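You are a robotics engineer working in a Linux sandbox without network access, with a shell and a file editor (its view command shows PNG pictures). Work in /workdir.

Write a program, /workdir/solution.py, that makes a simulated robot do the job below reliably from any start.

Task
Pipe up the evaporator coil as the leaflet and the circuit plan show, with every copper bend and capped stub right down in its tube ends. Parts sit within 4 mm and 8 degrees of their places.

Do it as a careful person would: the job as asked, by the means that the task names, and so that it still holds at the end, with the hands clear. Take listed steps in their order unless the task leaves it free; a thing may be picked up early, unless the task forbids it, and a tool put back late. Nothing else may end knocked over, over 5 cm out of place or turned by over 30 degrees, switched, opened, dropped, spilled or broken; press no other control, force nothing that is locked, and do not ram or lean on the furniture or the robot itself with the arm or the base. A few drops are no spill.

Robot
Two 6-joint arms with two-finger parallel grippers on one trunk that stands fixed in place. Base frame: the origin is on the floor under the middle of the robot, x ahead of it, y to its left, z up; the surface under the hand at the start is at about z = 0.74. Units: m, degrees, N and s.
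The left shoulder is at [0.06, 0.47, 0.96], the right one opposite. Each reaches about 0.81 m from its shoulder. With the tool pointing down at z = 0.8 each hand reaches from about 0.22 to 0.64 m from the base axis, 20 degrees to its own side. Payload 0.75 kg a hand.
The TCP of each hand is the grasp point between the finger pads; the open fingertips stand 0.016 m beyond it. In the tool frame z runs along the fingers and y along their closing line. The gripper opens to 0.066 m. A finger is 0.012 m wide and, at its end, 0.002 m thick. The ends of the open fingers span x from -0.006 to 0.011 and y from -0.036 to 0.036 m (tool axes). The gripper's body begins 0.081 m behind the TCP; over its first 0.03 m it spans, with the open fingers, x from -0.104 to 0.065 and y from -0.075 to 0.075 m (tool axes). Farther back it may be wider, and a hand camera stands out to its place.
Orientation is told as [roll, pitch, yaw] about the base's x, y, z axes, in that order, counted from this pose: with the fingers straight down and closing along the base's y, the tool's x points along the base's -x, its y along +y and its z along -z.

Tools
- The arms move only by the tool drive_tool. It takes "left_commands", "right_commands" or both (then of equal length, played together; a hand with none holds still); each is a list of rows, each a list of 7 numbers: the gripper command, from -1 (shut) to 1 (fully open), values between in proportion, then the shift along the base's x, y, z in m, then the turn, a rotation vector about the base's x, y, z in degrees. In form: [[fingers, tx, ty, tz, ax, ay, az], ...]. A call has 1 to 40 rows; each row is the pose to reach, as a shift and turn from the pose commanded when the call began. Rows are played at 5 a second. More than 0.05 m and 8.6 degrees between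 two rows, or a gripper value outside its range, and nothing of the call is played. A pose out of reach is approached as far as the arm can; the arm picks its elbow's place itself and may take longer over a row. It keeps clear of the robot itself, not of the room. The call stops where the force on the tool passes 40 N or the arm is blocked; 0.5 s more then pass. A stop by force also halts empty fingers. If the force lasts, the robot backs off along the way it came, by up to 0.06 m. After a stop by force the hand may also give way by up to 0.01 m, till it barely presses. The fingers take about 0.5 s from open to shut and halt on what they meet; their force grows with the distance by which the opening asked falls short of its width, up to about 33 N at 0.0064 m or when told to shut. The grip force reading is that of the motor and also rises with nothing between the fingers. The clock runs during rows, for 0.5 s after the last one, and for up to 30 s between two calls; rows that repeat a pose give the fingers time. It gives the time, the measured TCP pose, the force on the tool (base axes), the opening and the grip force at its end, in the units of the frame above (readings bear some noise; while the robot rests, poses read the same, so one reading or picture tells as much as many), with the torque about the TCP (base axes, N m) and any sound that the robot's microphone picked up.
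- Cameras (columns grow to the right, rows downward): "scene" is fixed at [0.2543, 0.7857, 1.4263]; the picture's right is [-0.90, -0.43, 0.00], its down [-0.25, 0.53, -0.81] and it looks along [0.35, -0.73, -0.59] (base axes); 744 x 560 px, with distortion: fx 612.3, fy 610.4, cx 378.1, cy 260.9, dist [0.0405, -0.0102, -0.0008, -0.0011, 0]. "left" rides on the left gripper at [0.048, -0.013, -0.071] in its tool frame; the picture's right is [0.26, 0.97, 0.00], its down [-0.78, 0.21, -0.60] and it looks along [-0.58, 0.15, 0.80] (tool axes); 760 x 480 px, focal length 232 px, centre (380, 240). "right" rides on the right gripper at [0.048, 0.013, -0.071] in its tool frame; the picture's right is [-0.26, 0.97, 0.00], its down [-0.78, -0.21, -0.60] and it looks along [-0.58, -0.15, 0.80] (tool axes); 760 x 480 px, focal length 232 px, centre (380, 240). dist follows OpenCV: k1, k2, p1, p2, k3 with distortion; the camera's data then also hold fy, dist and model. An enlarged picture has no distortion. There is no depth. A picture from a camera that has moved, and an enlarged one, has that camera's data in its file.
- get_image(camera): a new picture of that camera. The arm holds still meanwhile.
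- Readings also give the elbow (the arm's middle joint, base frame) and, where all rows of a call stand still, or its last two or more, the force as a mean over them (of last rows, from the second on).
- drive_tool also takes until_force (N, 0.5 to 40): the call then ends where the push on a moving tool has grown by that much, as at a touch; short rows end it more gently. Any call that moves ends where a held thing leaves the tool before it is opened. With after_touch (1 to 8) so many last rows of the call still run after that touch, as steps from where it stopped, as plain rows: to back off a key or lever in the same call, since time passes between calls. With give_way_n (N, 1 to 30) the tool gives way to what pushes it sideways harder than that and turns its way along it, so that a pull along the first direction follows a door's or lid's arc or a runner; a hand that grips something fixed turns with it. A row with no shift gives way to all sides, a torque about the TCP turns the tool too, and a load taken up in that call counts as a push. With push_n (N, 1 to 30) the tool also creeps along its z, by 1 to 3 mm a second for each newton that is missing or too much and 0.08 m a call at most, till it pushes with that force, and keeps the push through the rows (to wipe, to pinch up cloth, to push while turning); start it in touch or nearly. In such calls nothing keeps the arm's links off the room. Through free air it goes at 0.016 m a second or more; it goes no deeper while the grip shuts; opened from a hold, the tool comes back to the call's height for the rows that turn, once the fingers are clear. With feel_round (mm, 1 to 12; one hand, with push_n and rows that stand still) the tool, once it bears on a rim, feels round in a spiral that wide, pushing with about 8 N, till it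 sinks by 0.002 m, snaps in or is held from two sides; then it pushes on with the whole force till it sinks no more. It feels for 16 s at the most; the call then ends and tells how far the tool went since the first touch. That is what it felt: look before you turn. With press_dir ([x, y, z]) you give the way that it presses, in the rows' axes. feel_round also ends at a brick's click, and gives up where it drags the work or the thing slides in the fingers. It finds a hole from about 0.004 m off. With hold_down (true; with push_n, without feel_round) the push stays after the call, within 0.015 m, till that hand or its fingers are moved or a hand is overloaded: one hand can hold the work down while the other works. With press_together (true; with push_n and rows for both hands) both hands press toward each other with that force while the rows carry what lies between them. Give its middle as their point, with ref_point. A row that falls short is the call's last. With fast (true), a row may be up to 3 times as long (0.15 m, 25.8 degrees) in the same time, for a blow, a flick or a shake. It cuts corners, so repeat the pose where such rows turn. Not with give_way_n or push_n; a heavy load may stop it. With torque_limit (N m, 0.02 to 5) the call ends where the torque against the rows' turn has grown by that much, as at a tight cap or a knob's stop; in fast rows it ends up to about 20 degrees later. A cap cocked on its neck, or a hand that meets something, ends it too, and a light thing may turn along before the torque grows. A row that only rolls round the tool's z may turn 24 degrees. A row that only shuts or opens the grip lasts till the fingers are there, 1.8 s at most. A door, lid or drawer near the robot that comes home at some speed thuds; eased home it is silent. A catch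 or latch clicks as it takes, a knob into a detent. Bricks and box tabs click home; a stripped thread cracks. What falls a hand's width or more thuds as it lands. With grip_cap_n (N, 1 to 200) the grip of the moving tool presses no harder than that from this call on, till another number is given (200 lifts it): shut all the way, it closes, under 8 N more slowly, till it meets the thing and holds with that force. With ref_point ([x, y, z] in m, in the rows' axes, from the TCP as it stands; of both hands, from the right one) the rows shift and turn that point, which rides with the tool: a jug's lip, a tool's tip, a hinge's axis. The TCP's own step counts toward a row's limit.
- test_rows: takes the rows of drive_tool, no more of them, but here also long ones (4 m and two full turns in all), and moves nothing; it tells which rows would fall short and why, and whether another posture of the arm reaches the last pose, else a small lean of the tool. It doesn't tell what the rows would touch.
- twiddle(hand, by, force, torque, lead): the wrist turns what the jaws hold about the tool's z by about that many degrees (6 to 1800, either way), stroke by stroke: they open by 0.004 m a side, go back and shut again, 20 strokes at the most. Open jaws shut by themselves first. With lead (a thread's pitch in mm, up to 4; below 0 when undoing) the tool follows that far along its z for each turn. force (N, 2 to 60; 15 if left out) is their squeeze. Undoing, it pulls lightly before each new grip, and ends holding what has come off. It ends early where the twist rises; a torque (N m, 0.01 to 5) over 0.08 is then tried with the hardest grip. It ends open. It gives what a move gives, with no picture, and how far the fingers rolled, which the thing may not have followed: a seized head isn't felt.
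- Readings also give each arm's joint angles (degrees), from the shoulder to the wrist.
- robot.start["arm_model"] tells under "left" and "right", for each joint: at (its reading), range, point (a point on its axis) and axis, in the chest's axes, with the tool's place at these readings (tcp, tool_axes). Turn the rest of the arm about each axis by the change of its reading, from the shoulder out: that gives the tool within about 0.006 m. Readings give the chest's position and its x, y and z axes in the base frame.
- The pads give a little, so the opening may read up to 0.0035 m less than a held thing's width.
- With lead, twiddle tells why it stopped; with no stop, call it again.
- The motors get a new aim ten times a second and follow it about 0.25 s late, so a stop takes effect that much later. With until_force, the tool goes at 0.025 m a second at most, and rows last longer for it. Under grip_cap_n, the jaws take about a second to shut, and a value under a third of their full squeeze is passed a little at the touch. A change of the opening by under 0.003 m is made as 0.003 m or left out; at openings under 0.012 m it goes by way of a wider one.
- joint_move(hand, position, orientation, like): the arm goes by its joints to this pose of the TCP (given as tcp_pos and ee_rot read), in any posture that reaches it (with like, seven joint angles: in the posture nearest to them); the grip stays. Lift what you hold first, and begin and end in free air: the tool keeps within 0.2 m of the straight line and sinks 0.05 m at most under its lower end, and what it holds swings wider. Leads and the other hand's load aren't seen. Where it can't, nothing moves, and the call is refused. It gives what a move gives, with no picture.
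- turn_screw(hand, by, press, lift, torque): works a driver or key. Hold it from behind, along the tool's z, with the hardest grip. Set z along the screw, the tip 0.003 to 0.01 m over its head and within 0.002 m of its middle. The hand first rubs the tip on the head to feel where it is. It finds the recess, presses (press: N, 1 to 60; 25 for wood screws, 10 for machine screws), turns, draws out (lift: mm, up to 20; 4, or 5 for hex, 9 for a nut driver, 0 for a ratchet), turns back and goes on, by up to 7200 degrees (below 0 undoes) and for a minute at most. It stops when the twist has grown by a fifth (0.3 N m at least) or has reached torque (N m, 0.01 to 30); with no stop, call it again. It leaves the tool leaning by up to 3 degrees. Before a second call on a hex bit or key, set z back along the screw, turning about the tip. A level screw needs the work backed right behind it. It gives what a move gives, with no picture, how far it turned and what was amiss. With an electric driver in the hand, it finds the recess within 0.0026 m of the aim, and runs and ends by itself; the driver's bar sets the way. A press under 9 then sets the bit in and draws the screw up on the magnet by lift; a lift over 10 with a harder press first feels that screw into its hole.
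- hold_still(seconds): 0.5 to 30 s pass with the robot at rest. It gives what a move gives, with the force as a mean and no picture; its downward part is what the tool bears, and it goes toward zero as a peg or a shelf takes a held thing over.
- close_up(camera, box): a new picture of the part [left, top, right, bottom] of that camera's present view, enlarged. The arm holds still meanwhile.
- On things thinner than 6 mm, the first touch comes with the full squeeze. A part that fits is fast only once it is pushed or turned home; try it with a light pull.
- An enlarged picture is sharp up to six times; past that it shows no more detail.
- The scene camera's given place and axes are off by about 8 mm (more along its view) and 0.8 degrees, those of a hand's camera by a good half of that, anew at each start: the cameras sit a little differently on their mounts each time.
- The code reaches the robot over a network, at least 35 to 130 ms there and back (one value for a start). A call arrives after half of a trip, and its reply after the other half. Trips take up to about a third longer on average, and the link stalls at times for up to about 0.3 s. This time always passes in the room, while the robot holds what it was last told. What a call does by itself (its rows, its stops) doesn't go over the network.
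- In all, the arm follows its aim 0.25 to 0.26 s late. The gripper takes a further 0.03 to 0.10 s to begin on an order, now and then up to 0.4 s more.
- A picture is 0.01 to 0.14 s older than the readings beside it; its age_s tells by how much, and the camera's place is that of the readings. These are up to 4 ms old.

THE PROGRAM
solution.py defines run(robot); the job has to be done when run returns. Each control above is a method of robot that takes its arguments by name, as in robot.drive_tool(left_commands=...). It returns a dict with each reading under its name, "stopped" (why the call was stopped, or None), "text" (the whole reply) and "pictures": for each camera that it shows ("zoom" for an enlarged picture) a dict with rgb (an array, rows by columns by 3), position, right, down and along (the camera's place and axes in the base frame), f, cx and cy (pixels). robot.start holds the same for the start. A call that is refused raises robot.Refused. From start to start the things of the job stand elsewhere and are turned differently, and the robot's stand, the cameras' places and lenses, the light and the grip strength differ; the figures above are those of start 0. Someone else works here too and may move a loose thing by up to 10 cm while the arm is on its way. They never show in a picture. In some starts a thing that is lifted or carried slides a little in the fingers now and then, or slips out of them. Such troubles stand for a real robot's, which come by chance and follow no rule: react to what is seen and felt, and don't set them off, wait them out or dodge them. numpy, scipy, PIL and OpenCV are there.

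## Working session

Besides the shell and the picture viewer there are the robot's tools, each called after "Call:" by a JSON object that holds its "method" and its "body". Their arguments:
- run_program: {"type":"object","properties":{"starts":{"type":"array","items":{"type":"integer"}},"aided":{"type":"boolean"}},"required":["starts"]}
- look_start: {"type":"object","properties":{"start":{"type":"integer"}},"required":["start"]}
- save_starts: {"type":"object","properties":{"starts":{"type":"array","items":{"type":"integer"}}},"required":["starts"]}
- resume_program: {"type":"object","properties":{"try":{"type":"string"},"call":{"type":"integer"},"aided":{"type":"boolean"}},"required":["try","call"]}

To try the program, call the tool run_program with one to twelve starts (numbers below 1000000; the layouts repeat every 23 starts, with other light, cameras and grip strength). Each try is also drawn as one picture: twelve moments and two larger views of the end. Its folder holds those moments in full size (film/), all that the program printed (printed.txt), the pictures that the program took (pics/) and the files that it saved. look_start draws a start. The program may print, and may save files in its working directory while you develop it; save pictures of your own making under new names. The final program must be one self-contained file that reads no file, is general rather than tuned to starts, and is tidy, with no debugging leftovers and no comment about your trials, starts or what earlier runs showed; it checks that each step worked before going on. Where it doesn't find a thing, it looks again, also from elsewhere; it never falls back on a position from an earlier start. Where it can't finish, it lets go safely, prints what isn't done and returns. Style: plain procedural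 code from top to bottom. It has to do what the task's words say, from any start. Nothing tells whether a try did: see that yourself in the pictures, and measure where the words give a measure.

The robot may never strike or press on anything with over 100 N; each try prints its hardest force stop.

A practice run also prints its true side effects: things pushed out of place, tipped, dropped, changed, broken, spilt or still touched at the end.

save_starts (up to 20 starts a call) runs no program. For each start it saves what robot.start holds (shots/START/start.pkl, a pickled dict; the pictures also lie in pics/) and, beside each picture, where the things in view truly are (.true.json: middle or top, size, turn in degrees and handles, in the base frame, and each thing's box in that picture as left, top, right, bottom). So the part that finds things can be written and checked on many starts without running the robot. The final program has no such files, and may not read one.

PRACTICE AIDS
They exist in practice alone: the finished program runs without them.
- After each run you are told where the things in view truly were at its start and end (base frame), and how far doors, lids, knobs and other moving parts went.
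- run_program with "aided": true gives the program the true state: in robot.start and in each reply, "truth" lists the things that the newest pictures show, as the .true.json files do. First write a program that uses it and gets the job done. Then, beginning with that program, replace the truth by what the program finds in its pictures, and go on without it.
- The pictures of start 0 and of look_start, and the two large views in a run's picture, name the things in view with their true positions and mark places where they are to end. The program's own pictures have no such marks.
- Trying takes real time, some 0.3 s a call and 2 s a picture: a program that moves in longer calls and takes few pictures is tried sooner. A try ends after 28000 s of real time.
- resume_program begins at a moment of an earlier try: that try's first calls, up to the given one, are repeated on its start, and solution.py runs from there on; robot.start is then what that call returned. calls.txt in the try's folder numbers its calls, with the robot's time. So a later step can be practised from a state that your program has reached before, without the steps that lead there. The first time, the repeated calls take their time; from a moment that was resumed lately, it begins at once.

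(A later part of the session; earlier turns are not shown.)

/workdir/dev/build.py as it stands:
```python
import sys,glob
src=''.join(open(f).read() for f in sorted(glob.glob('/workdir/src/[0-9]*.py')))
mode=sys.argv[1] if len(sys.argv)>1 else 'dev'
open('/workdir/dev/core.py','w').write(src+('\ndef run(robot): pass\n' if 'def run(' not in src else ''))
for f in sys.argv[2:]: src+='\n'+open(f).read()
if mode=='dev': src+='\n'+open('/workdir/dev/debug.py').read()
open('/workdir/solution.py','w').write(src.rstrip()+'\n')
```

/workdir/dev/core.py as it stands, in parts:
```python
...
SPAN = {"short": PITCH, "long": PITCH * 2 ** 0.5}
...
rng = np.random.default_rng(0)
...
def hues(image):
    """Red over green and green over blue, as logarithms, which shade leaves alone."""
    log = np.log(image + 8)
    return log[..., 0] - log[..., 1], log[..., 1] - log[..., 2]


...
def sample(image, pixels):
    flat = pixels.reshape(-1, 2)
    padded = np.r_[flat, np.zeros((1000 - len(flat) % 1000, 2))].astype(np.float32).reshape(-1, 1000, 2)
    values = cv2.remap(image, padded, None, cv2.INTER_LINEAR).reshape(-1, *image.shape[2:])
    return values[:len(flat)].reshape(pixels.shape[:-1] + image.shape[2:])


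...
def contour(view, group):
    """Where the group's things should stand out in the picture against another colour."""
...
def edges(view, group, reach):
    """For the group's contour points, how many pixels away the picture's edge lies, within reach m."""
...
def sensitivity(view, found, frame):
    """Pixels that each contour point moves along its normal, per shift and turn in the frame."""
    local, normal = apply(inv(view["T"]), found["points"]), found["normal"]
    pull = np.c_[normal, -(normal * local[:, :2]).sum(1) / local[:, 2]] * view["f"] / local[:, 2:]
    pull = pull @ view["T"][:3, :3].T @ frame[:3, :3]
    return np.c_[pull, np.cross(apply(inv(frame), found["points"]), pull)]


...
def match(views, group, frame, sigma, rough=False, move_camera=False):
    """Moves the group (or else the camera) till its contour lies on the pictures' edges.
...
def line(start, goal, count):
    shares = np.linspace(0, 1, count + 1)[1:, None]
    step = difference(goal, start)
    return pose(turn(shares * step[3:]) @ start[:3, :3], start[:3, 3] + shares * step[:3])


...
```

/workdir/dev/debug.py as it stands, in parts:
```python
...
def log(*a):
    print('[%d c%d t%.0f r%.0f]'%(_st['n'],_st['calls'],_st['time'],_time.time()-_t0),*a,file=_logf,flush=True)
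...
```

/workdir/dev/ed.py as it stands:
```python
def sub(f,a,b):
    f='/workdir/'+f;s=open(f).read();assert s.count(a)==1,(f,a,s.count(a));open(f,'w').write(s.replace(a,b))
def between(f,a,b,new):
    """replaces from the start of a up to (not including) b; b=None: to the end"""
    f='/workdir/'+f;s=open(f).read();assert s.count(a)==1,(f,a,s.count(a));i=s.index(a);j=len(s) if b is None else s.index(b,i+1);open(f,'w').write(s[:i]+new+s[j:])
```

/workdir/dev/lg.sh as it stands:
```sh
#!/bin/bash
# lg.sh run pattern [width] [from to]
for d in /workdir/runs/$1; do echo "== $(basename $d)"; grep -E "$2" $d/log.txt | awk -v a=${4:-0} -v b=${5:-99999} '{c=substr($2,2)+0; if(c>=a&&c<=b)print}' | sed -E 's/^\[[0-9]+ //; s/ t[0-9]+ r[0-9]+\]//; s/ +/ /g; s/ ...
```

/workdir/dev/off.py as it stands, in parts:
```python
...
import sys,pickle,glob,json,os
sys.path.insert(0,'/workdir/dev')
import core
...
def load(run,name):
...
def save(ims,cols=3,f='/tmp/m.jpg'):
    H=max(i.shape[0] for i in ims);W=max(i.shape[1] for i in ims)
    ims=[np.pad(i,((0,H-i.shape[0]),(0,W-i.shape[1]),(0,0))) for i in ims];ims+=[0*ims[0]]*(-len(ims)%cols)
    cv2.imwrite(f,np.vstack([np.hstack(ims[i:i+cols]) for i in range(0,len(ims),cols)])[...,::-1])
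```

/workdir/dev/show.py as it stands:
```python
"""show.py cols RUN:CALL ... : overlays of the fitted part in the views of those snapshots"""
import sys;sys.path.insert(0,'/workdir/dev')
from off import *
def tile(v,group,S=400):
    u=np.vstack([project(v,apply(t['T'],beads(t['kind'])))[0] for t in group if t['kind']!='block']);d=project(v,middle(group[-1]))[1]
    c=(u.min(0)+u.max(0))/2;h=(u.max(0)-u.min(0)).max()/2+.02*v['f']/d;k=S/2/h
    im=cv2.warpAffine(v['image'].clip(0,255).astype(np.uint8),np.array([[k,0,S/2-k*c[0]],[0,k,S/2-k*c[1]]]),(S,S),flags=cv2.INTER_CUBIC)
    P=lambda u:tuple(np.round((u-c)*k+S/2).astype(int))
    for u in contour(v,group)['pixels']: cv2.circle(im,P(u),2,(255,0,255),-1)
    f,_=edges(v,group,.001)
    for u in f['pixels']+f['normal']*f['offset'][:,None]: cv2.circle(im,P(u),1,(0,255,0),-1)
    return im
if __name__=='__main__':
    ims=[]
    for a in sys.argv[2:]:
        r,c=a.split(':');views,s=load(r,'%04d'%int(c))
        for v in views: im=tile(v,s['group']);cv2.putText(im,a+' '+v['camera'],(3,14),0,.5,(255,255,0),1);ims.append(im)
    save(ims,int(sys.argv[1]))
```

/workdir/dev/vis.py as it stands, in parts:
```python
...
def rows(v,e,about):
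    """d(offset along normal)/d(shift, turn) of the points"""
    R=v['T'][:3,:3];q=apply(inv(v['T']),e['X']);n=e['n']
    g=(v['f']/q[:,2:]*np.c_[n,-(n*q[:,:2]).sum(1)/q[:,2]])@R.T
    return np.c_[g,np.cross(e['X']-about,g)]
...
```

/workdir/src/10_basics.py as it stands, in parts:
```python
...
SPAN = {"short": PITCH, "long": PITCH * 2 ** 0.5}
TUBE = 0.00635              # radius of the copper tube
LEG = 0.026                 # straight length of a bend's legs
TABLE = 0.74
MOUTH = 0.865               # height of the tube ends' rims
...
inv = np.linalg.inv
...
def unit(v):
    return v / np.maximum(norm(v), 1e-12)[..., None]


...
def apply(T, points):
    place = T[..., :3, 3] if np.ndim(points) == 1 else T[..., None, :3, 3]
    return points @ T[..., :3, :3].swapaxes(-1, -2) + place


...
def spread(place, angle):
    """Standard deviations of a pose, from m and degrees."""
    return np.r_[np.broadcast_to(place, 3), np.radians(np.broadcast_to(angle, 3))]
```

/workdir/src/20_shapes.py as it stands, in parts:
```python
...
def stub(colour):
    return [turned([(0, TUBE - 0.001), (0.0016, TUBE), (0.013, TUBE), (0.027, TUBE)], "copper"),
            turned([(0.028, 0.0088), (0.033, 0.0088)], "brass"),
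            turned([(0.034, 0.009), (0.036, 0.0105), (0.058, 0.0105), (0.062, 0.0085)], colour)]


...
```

View /tmp/m.jpg

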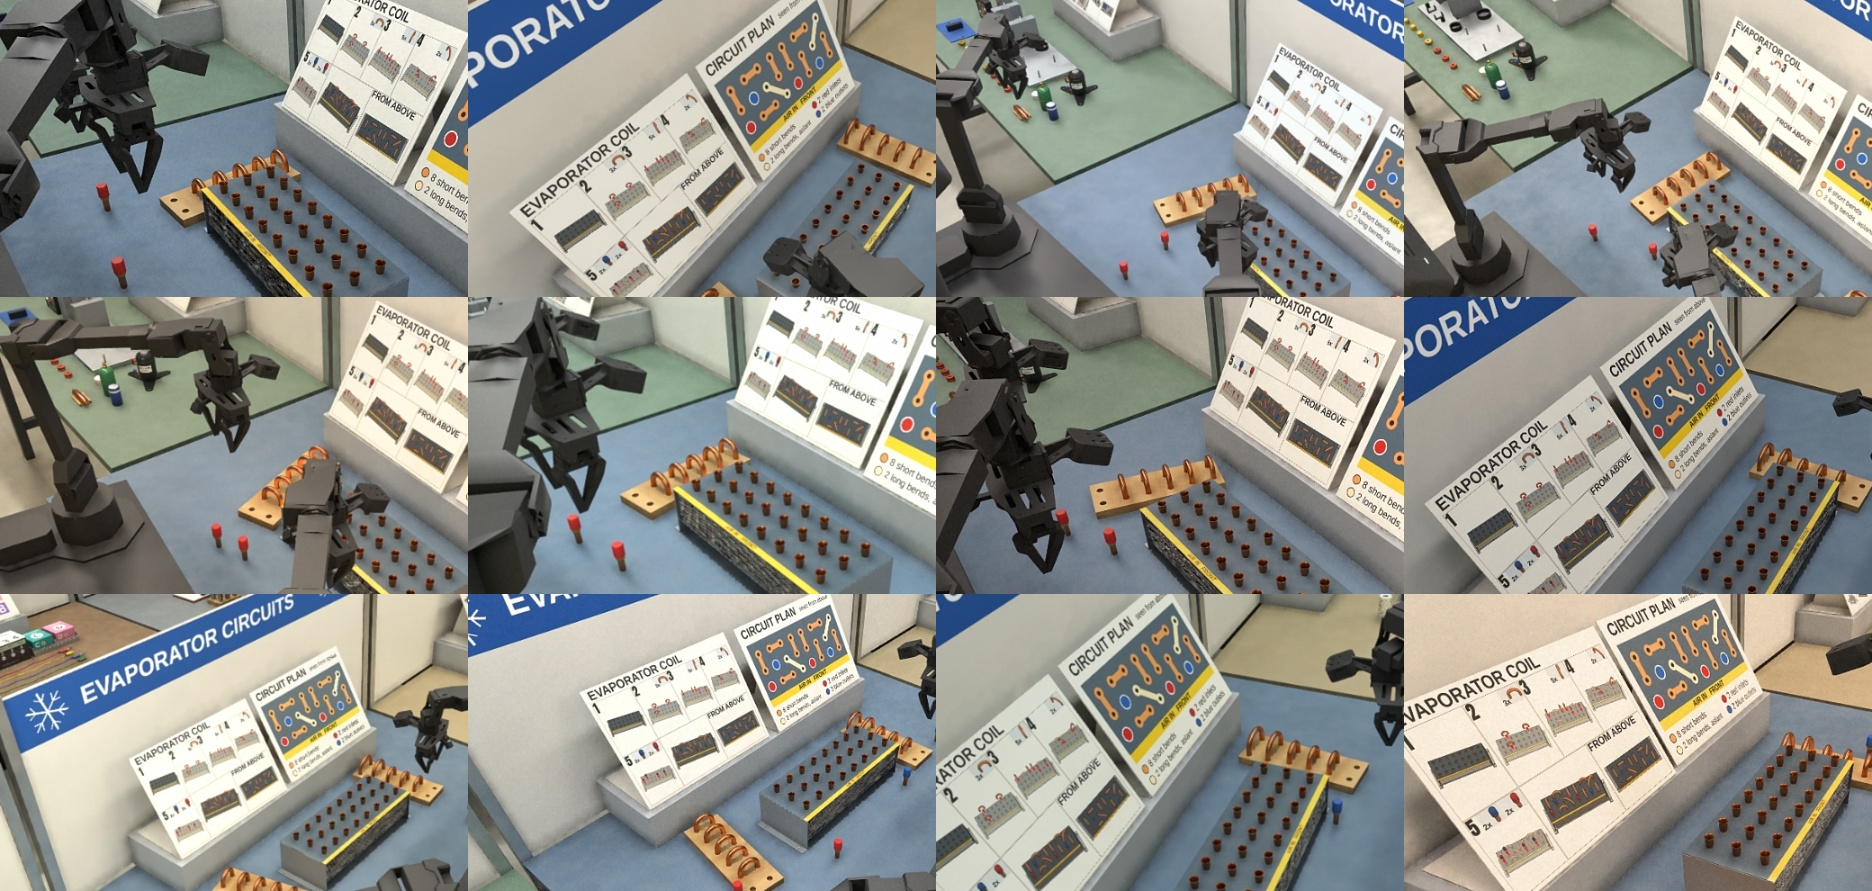

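```bash
cd /workdir && python3 - <<'E'
import json
for t in json.load(open('shots/0/pics/000_scene.true.json'))['things']:
    print({k:v for k,v in t.items() if k not in('box',)})
E
dev/lg.sh "012_start[015]" "DONE|SETBACK in install" 130
```

```text
{'name': 'short return bend', 'centre': [0.483, 0.272, 0.776], 'size': [0.065, 0.012, 0.057], 'yaw': -84.0, 'tilt': 0, 'foot_top_z': [0.748, 0.805]}
{'name': 'short return bend', 'centre': [0.533, 0.277, 0.776], 'size': [0.065, 0.012, 0.057], 'yaw': -84.0, 'tilt': 0, 'foot_top_z': [0.748, 0.805]}
{'name': 'short return bend', 'centre': [0.583, 0.282, 0.776], 'size': [0.065, 0.012, 0.057], 'yaw': -84.0, 'tilt': 0, 'foot_top_z': [0.748, 0.805]}
{'name': 'short return bend', 'centre': [0.633, 0.287, 0.776], 'size': [0.065, 0.012, 0.057], 'yaw': -84.0, 'tilt': 0, 'foot_top_z': [0.748, 0.805]}
{'name': 'short return bend', 'centre': [0.682, 0.293, 0.776], 'size': [0.065, 0.012, 0.057], 'yaw': -84.0, 'tilt': 0, 'foot_top_z': [0.748, 0.805]}
{'name': 'red inlet stub', 'centre': [0.364, 0.354, 0.771], 'size': [0.021, 0.021, 0.062], 'yaw': 62.0, 'tilt': 0, 'foot_top_z': [0.74, 0.802]}
{'name': 'red inlet stub', 'centre': [0.324, 0.131, 0.771], 'size': [0.021, 0.021, 0.062], 'yaw': -39.0, 'tilt': 0, 'foot_top_z': [0.74, 0.802]}
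{'name': 'short return bend', 'centre': [0.462, -0.356, 0.776], 'size': [0.065, 0.012, 0.057], 'yaw': -90.0, 'tilt': 0, 'foot_top_z': [0.748, 0.805]}
{'name': 'short return bend', 'centre': [0.512, -0.356, 0.776], 'size': [0.065, 0.012, 0.057], 'yaw': -90.0, 'tilt': 0, 'foot_top_z': [0.748, 0.805]}
{'name': 'short return bend', 'centre': [0.562, -0.356, 0.776], 'size': [0.065, 0.012, 0.057], 'yaw': -90.0, 'tilt': 0, 'foot_top_z': [0.748, 0.805]}
{'name': 'long crossover bend', 'centre': [0.612, -0.356, 0.782], 'size': [0.086, 0.012, 0.067], 'yaw': -90.0, 'tilt': 0, 'foot_top_z': [0.748, 0.815]}
{'name': 'long crossover bend', 'centre': [0.662, -0.357, 0.782], 'size': [0.086, 0.012, 0.067], 'yaw': -90.0, 'tilt': 0, 'foot_top_z': [0.748, 0.815]}
{'name': 'blue outlet stub', 'centre': [0.333, -0.183, 0.771], 'size': [0.021, 0.021, 0.062], 'yaw': 46.0, 'tilt': 0, 'foot_top_z': [0.74, 0.802]}
{'name': 'blue outlet stub', 'centre': [0.481, -0.45, 0.771], 'size': [0.021, 0.021, 0.062], 'yaw': -138.0, 'tilt': 0, 'foot_top_z': [0.74, 0.802]}
{'name': 'drilled bend block', 'centre': [0.558, 0.28, 0.75], 'size': [0.104, 0.29, 0.02], 'yaw': -84.0, 'tilt': 0, 'foot_top_z': [0.74, 0.76]}
== 012_start0
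c68 SETBACK in install the part has slid too far in the fingers
c93 SETBACK in install the part has slid too far in the fingers
c135 DONE 1 short z -2.0 tilt 0.6 TRUE d [-9 -9 2] tilt 0 foot 0.853
c172 DONE 2 short z -2.1 tilt 1.8 TRUE d [-10 -9 1] tilt 1 foot 0.853
c205 SETBACK in install the part came out of its tube ends
c209 SETBACK in install the left arm was stopped: stopped in row 5 (left hand): the force on the tool passed its limit at 40 N (th
c211 SETBACK in install the left arm was stopped: stopped in row 5 (left hand): the force on the tool passed its limit at 40 N (th
c240 DONE 3 short z 0.3 tilt 1.5 TRUE d [-8 -8 2] tilt 1 foot 0.854
c286 DONE 4 short z -1.9 tilt 2.9 TRUE d [-10 -9 2] tilt 3 foot 0.853
c324 DONE 5 short z -2.3 tilt 0.4 TRUE d [-10 -9 2] tilt 0 foot 0.853
c379 DONE 6 short z -1.8 tilt 0.7 TRUE d [-8 -9 1] tilt 0 foot 0.853
c420 DONE 7 short z -2.5 tilt 0.7 TRUE d [-11 -9 2] tilt 1 foot 0.853
c463 DONE 8 short z -2.5 tilt 0.8 TRUE d [-11 -8 3] tilt 2 foot 0.853
c500 DONE 9 long z -1.5 tilt 1.5 TRUE d [-9 -9 2] tilt 2 foot 0.853
c544 DONE 10 long z -2.1 tilt 1.4 TRUE d [-11 -8 2] tilt 1 foot 0.853
c595 DONE 11 blue z 0.3 tilt 3.9 TRUE d [-9 -9 -0] tilt 4 foot 0.852
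c659 SETBACK in install the part isn't right down yet
c684 DONE 12 blue z -0.1 tilt 0.4 TRUE d [-11 -7 0] tilt 1 foot 0.853
c725 DONE 13 red z 1.0 tilt 3.2 TRUE d [-10 -8 -1] tilt 3 foot 0.853
c766 DONE 14 red z 0.5 tilt 1.1 TRUE d [-9 -9 -1] tilt 1 foot 0.853
== 012_start1
c71 SETBACK in install the part has slid too far in the fingers
c116 DONE 1 short z -0.2 tilt 1.1 TRUE d [3 -6 2] tilt 1 foot 0.855
c159 DONE 2 short z -1.4 tilt 3.5 TRUE d [4 -6 2] tilt 4 foot 0.853
c199 DONE 3 short z -2.2 tilt 2.2 TRUE d [4 -5 3] tilt 3 foot 0.853
c260 DONE 4 short z -0.9 tilt 2.1 TRUE d [3 -5 2] tilt 2 foot 0.853
c313 DONE 5 short z -1.7 tilt 0.9 TRUE d [3 -6 2] tilt 1 foot 0.853
c331 SETBACK in install the part has slid too far in the fingers
c398 DONE 6 short z -1.6 tilt 1.7 TRUE d [3 -6 2] tilt 2 foot 0.853
c439 DONE 7 short z -1.9 tilt 1.1 TRUE d [4 -5 1] tilt 1 foot 0.853
c478 DONE 8 short z 0.3 tilt 1.5 TRUE d [4 -5 2] tilt 1 foot 0.856
c514 DONE 9 long z -0.2 tilt 0.6 TRUE d [4 -6 1] tilt 1 foot 0.855
c531 SETBACK in install the part has slid too far in the fingers
c594 DONE 10 long z -2.0 tilt 1.9 TRUE d [4 -5 2] tilt 2 foot 0.853
c630 SETBACK in install the part can't be made out
c639 SETBACK in install the part can't be made out
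c648 SETBACK in install the part can't be made out
c680 SETBACK in install the part can't be made out
c709 SETBACK in install the part missed its tube ends
c770 DONE 11 blue z 1.1 tilt 1.3 TRUE d [3 -6 -1] tilt 1 foot 0.853
c819 DONE 12 blue z 1.0 tilt 3.4 TRUE d [4 -5 -1] tilt 4 foot 0.853
c863 DONE 13 red z 0.8 tilt 1.0 TRUE d [4 -5 -1] tilt 1 foot 0.853
c900 DONE 14 red z 0.8 tilt 2.0 TRUE d [3 -6 -1] tilt 2 foot 0.853
== 012_start5
c92 DONE 1 short z -0.7 tilt 1.3 TRUE d [-11 19 2] tilt 2 foot 0.854
c133 DONE 2 short z 0.5 tilt 1.9 TRUE d [-11 20 2] tilt 3 foot 0.853
c170 DONE 3 short z -0.9 tilt 1.6 TRUE d [-10 19 2] tilt 1 foot 0.854
c215 DONE 4 short z 0.5 tilt 0.8 TRUE d [-10 19 2] tilt 1 foot 0.856
c259 DONE 5 short z -1.5 tilt 1.1 TRUE d [-11 19 2] tilt 1 foot 0.854
c297 DONE 6 short z -0.1 tilt 2.4 TRUE d [-11 19 2] tilt 2 foot 0.854
c339 DONE 7 short z -1.8 tilt 0.9 TRUE d [-10 20 2] tilt 1 foot 0.853
c374 DONE 8 short z -2.2 tilt 1.8 TRUE d [-10 19 2] tilt 2 foot 0.853
c433 DONE 9 long z -1.5 tilt 1.4 TRUE d [-11 19 2] tilt 1 foot 0.854
c450 SETBACK in install the part has slid too far in the fingers
c502 DONE 10 long z -1.0 tilt 0.8 TRUE d [-11 19 2] tilt 1 foot 0.854
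c506 SETBACK in install a part isn't where it was
c517 SETBACK in install a part isn't where it was
c530 SETBACK in install a part isn't where it was
c541 SETBACK in install a part isn't where it was
c552 SETBACK in install a part isn't where it was
c563 SETBACK in install a part isn't where it was
c575 SETBACK in install a part isn't where it was
c586 SETBACK in install a part isn't where it was
c658 DONE 11 blue z 0.9 tilt 0.9 TRUE d [-11 19 -1] tilt 1 foot 0.853
c702 DONE 12 blue z 1.0 tilt 2.4 TRUE d [-11 19 -1] tilt 2 foot 0.853
c739 DONE 13 red z 1.1 tilt 0.6 TRUE d [-10 19 -1] tilt 0 foot 0.853
c780 DONE 14 red z 1.3 tilt 1.0 TRUE d [-11 19 -1] tilt 1 foot 0.853
```

```bash
cd /workdir && cat > dev/s1.py <<'E'
import sys;sys.path.insert(0,'/workdir/dev')
from off import *
import re
kinds=sys.argv[1].split(',');rows=[];zs=[]
for run in ('012_start0','012_start1','012_start5'):
    L=open(f'runs/{run}/log.txt').read()
    for m in list(re.finditer(r'\[\d+ c(\d+) .*MEAS (\d+) ([\d.]+) off ([\d.]+) z ([-\d.]+).*foot ([\d.]+)',L))[::int(sys.argv[2])]:
        c,n,sh,off,z,foot=map(float,m.groups())
        if sh<.6 or n<80 or not any(glob.glob(f'runs/{run}/s{int(c):04d}_{k}.pkl') for k in kinds): continue
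        views,s=load(run,'%04d'%c);p=s['group'][0]
        if z<11: p['sunk_to']=MOUTH+.001
        r=match(views,[p],p['T'],spread(.003,3))
        if z<5: zs.append((p['T'][2,3]-foot)*1e3)
        for v in views:
            f,_=edges(v,[p],.0015);X=apply(inv(p['T']),f['points'])
            N=sensitivity(v,f,p['T'])[:,:3];N=unit(N)
            rows.append(np.c_[X*1e3,N,f['offset']*f['depth']/v['f']*1e3,f['depth']/v['f']*1e3])
R=np.vstack(rows);print('z-true',np.median(zs),np.std(zs),len(zs))
for z0 in np.arange(-1,68,3):
    s=(R[:,2]>=z0)&(R[:,2]<z0+3);out=[]
    for name,m in(('side',np.abs(R[:,5])<.3),('up',R[:,5]>.4),('down',R[:,5]<-.4)):
        out.append('%s %5d %5.2f'%(name,(s&m).sum(),np.median(R[s&m,6]) if (s&m).sum()>20 else np.nan))
    print(z0,*out)
for a,b in((0,.25),(.25,.35),(.35,.45),(.45,1)):
    s=(R[:,7]>a)&(R[:,7]<=b)&(np.abs(R[:,5])<.3);print('mm/px',a,b,s.sum(),np.median(R[s,6]) if s.any() else 0)
E
sed -i 's/^TUBE = 0.00635 /TUBE = 0.006   /; s/^LEG = 0.026 /LEG = 0.024 /' src/10_basics.py && python3 dev/build.py dev && export OMP_NUM_THREADS=1 && (python3 dev/s1.py short,long 2 > /tmp/a.txt & python3 dev/s1.py red,blue 1 >/tmp/b.txt; wait; paste /tmp/a.txt /tmp/b.txt)
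```

```text
z-true 0.05223237341284159 2.291426986370344 26	z-true 1.0083301489342555 0.7054707804424302 16
-1 side   465  0.12 up    26  0.52 down   931  0.03	-1 side   141  0.07 up     9   nan down   350  0.02
2 side   482  0.19 up     0   nan down     0   nan	2 side   136  0.08 up     0   nan down     0   nan
5 side   247  0.17 up     0   nan down     0   nan	5 side    70  0.10 up     0   nan down     0   nan
8 side   618  0.18 up     0   nan down     0   nan	8 side   147  0.12 up     0   nan down     0   nan
11 side   332  0.18 up     0   nan down     0   nan	11 side   236  0.16 up    42  1.11 down     1   nan
14 side   440  0.18 up     0   nan down     0   nan	14 side   136  0.12 up     0   nan down     0   nan
17 side   699  0.16 up     0   nan down     0   nan	17 side   125  0.13 up     0   nan down     0   nan
20 side   520  0.19 up     0   nan down     0   nan	20 side    97  0.11 up     0   nan down     0   nan
23 side   682  0.17 up     0   nan down     0   nan	23 side    10   nan up     0   nan down     0   nan
26 side   529  0.15 up     0   nan down     0   nan	26 side     2   nan up    17   nan down     0   nan
29 side   366  0.12 up     0   nan down     0   nan	29 side     0   nan up     0   nan down     0   nan
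32 side   277  0.09 up     0   nan down   124  0.14	32 side     0   nan up     0   nan down   256 -0.18
35 side   235  0.08 up    58  0.17 down   175  0.11	35 side   255 -0.06 up     0   nan down   233 -0.02
38 side   190  0.11 up   109  0.18 down   173  0.12	38 side   110 -0.06 up     0   nan down     0   nan
41 side   224  0.12 up   160  0.11 down   240  0.10	41 side   108 -0.04 up     0   nan down     0   nan
44 side   263  0.12 up   214  0.10 down    43  0.16	44 side   102 -0.02 up     0   nan down     0   nan
47 side   349  0.14 up   207  0.10 down    23  0.07	47 side   106 -0.02 up     0   nan down     0   nan
50 side   102  0.17 up   295  0.13 down    48  0.11	50 side   105 -0.02 up     0   nan down     0   nan
53 side    84  0.18 up   217  0.14 down    19   nan	53 side   107 -0.01 up     0   nan down     0   nan
56 side   123  0.15 up    40  0.12 down     0   nan	56 side   207  0.02 up   120  0.16 down     6   nan
59 side    11   nan up    52  0.17 down     0   nan	59 side    14   nan up   310 -0.03 down     0   nan
62 side     0   nan up    68  0.24 down     0   nan	62 side     5   nan up   176 -0.10 down     0   nan
65 side     0   nan up     3   nan down     0   nan	65 side     0   nan up     0   nan down     0   nan
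mm/px 0 0.25 14 0.2311177042258722	mm/px 0 0.25 0 0
mm/px 0.25 0.35 2012 0.15367567336296745	mm/px 0.25 0.35 373 0.01417377427170714
mm/px 0.35 0.45 4583 0.16676671607660792	mm/px 0.35 0.45 1747 0.06247420151495152
mm/px 0.45 1 629 0.0682574603913202	mm/px 0.45 1 99 0.05578868918487379
```

```bash
cd /workdir && dev/lg.sh "012_start[015]" "SIGHT" 90 | awk 'NR%3==0' | cut -d' ' -f1,3-9 | column -c 200
```

```text
bash: column: command not found
```

```bash
cd /workdir && dev/lg.sh "012_start[015]" "SIGHT" 90 | awk 'NR%3==0' | cut -d' ' -f1,3-9 | paste - - - 
```

```text
c58 62 0.97 [488.4 278.1 745.5] tilt 2.2	c79 121 0.75 [322.2 64.6 868.5] tilt 36.0	c103 103 0.82 [349.6 15 977.4] tilt 44.2
c143 46 0.94 [473.8 -349.4 745.8] tilt 1.9	c179 77 1.00 [539 284.4 746.3] tilt 2.1	c247 57 0.89 [589.5 290.1 745.9] tilt 1.4
c295 49 0.89 [640.2 297.3 745.7] tilt 0.6	c331 55 0.98 [689.9 302.2 746.6] tilt 2.0	c386 51 0.89 [522.9 -349.2 746.3] tilt 2.4
c427 62 0.95 [573.8 -347.8 745.6] tilt 1.0	c470 67 0.92 [623.9 -345.6 745.2] tilt 1.6	c508 98 0.99 [674.1 -345 745.3] tilt 3.4
c551 91 0.83 [344.4 -176.6 739.9] tilt 0.5	c602 56 0.78 [493.9 -442.2 741.4] tilt 0.1	c667 50 0.91 [512.5 -143.4 853.8] tilt 5.7
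c691 82 0.87 [331.8 137.9 739.4] tilt 0.8	c732 61 0.77 [370.6 361.1 739.9] tilt 0.1	c59 53 0.90 [548.1 241.1 745.7] tilt 1.4
c79 87 0.72 [348.8 16.6 962.4] tilt 35.7	c122 51 0.94 [487.2 -414.5 746.6] tilt 1.1	c164 55 0.85 [597.6 244.2 745.9] tilt 1.5
c205 49 0.96 [648 247.2 745.5] tilt 1.7	c217 121 0.76 [311 -52.1 848.1] tilt 19.3	c265 59 0.94 [698.2 251.5 746.1] tilt 1.3
c277 102 0.82 [381.1 73.1 853.6] tilt 13.4	c318 55 1.00 [749.2 255.2 745.6] tilt 0.4	c340 100 0.85 [386.6 -119.3 983.5] tilt 70.0
c357 83 0.83 [341.8 101.7 963.5] tilt 51.0	c404 56 0.92 [534.1 -430 745.7] tilt 1.8	c444 55 0.87 [582.4 -443 746.6] tilt 0.2
c483 71 0.92 [629.9 -457.7 745.9] tilt 1.5	c519 88 0.97 [676.8 -472.9 745.9] tilt 0.7	c540 121 0.77 [360.6 -32.8 952.8] tilt 53.9
c557 115 0.88 [321.9 -86.5 881.2] tilt 51.5	c601 83 0.84 [356.4 -188.1 739.5] tilt 0.0	c731 98 0.97 [320.7 -18.4 739.8] tilt 0.2
c775 47 0.80 [413 -389.1 741.6] tilt 0.1	c824 54 0.93 [320.8 79.8 740.1] tilt 0.1	c868 51 0.96 [378.8 332.9 741] tilt 0.0
==	c62 68 0.94 [477.7 426.3 746.1] tilt 2.1	c102 57 0.88 [505.7 -215.7 745.3] tilt 1.2
c143 59 0.91 [524.6 448.1 747.4] tilt 0.2	c179 55 0.98 [569 471.5 747.6] tilt 0.3	c226 53 0.91 [613.1 494.7 747.4] tilt 0.2
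c271 72 0.97 [658.4 517.8 747.2] tilt 0.1	c306 61 1.00 [556.4 -207 745.6] tilt 1.7	c348 49 0.94 [605.6 -200.3 745.8] tilt 0.3
c383 86 0.98 [655.4 -191.7 745.9] tilt 0.8	c399 108 0.80 [342.9 9.5 879.7] tilt 39.7	c442 72 0.97 [707.4 -183.5 744.7] tilt 0.9
c464 138 0.90 [358.4 -41.4 948.7] tilt 33.0	c601 43 0.55 [426.2 -221.1 740.5] tilt 0.6	c625 47 0.69 [320.6 0.1 741.3] tilt 0.2
c667 94 0.92 [552.4 -347.4 740.1] tilt 0.8	c710 59 0.70 [346 293.4 741] tilt 0.2	c748 55 0.81 [312.2 361.5 742] tilt 0.0
```

```bash
cd /workdir && python3 - <<'E'
import sys;sys.path.insert(0,'dev')
from ed import *
sub('src/10_basics.py','TUBE = 0.006   ','TUBE = 0.0062  ')
sub('src/20_shapes.py','[(0.028, 0.0088), (0.033, 0.0088)]','[(0.028, 0.0088), (0.034, 0.0088)]')
sub('src/20_shapes.py','[(0.034, 0.009), (0.036, 0.0105), (0.058, 0.0105), (0.062, 0.0085)]','[(0.035, 0.009), (0.0367, 0.0105), (0.0588, 0.0105), (0.0626, 0.0085)]')
E
python3 dev/build.py dev; grep -n "^TUBE\|^LEG" src/10_basics.py; python3 dev/show.py 5 012_start5:506 012_start5:517 012_start1:630 012_start1:680 012_start1:709 012_start0:205; ls runs/*/pics/*zoom*.json | head -3; grep -l '"scene"' runs/00*/pics/*zoom*.json | head
```

```text
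27:TUBE = 0.0062               # radius of the copper tube
28:LEG = 0.024                 # straight length of a bend's legs
runs/012_start0/pics/090_zoom.json
runs/012_start0/pics/100_zoom.json
runs/012_start0/pics/103_zoom.jsongrep: runs/00*/pics/*zoom*.json: No such file or directory
```

View /tmp/m.jpg

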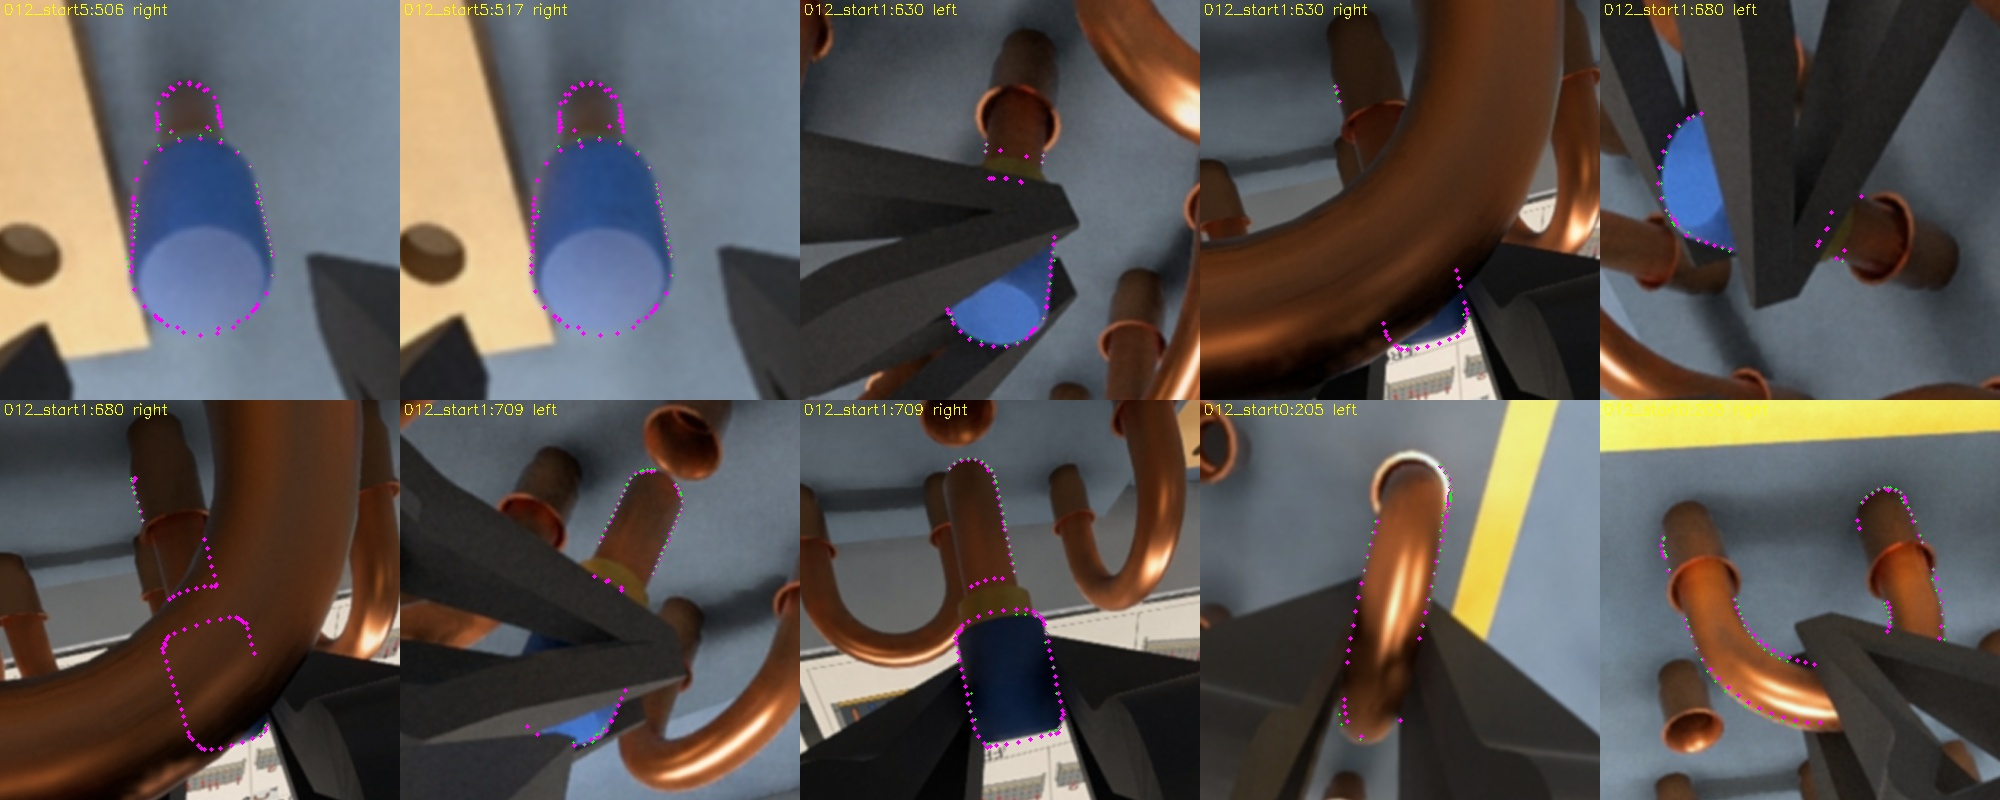

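```bash
cd /workdir && cat > dev/s2.py <<'E'
"""colour statistics just inside / outside the fitted contours"""
import sys;sys.path.insert(0,'/workdir/dev')
from off import *
D={}
for run in sys.argv[1:]:
    for f in sorted(glob.glob(f'runs/{run}/s*_*.pkl')):
        k=f.split('_')[-1][:-4]
        if k not in('red','blue','short','long') or (k=='short' and rng.random()<.6): continue
        views,s=load(run,f.split('/')[-1][1:-4]);p=s['group'][0]
        for v in views:
            c=contour(v,[p]);im=cv2.GaussianBlur(v['image'],(0,0),.6)
            for side in(-1,1):
                x=sample(im,c['pixels']+side*2.5*c['normal']);a,b=hues(x)
                for col in set(c['colour']):
                    m=c['colour']==col;D.setdefault((col,k in SPAN,p['T'][2,3]<.8,side),[]).append(np.c_[a,b,x.max(1)][m])
W=420;ims=[]
for key in sorted({k[:3] for k in D}):
    im=np.full((W,W,3),255,np.uint8)
    for g in np.arange(-1,1.01,.2): u=int((g+1.05)*200);cv2.line(im,(u,0),(u,W),(220,220,220) if abs(g)>.01 else (0,0,0));cv2.line(im,(0,u),(W,u),(220,220,220) if abs(g)>.01 else (0,0,0))
    for side,col in((1,(0,160,0)),(-1,(255,0,0))):
        X=np.vstack(D[key+(side,)]);X=X[rng.permutation(len(X))[:2500]]
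        for a,b,l in X: cv2.circle(im,(int((a+1.05)*200),int((1.05-b)*200)),0,col,-1)
    cv2.putText(im,str(tuple(map(str,key))),(3,14),0,.45,(0,0,0),1);ims.append(im)
save(ims,4,'/tmp/m.png')
E
python3 dev/s2.py 012_start0 012_start1 012_start5 012_start9
```

```text
(no output)
```

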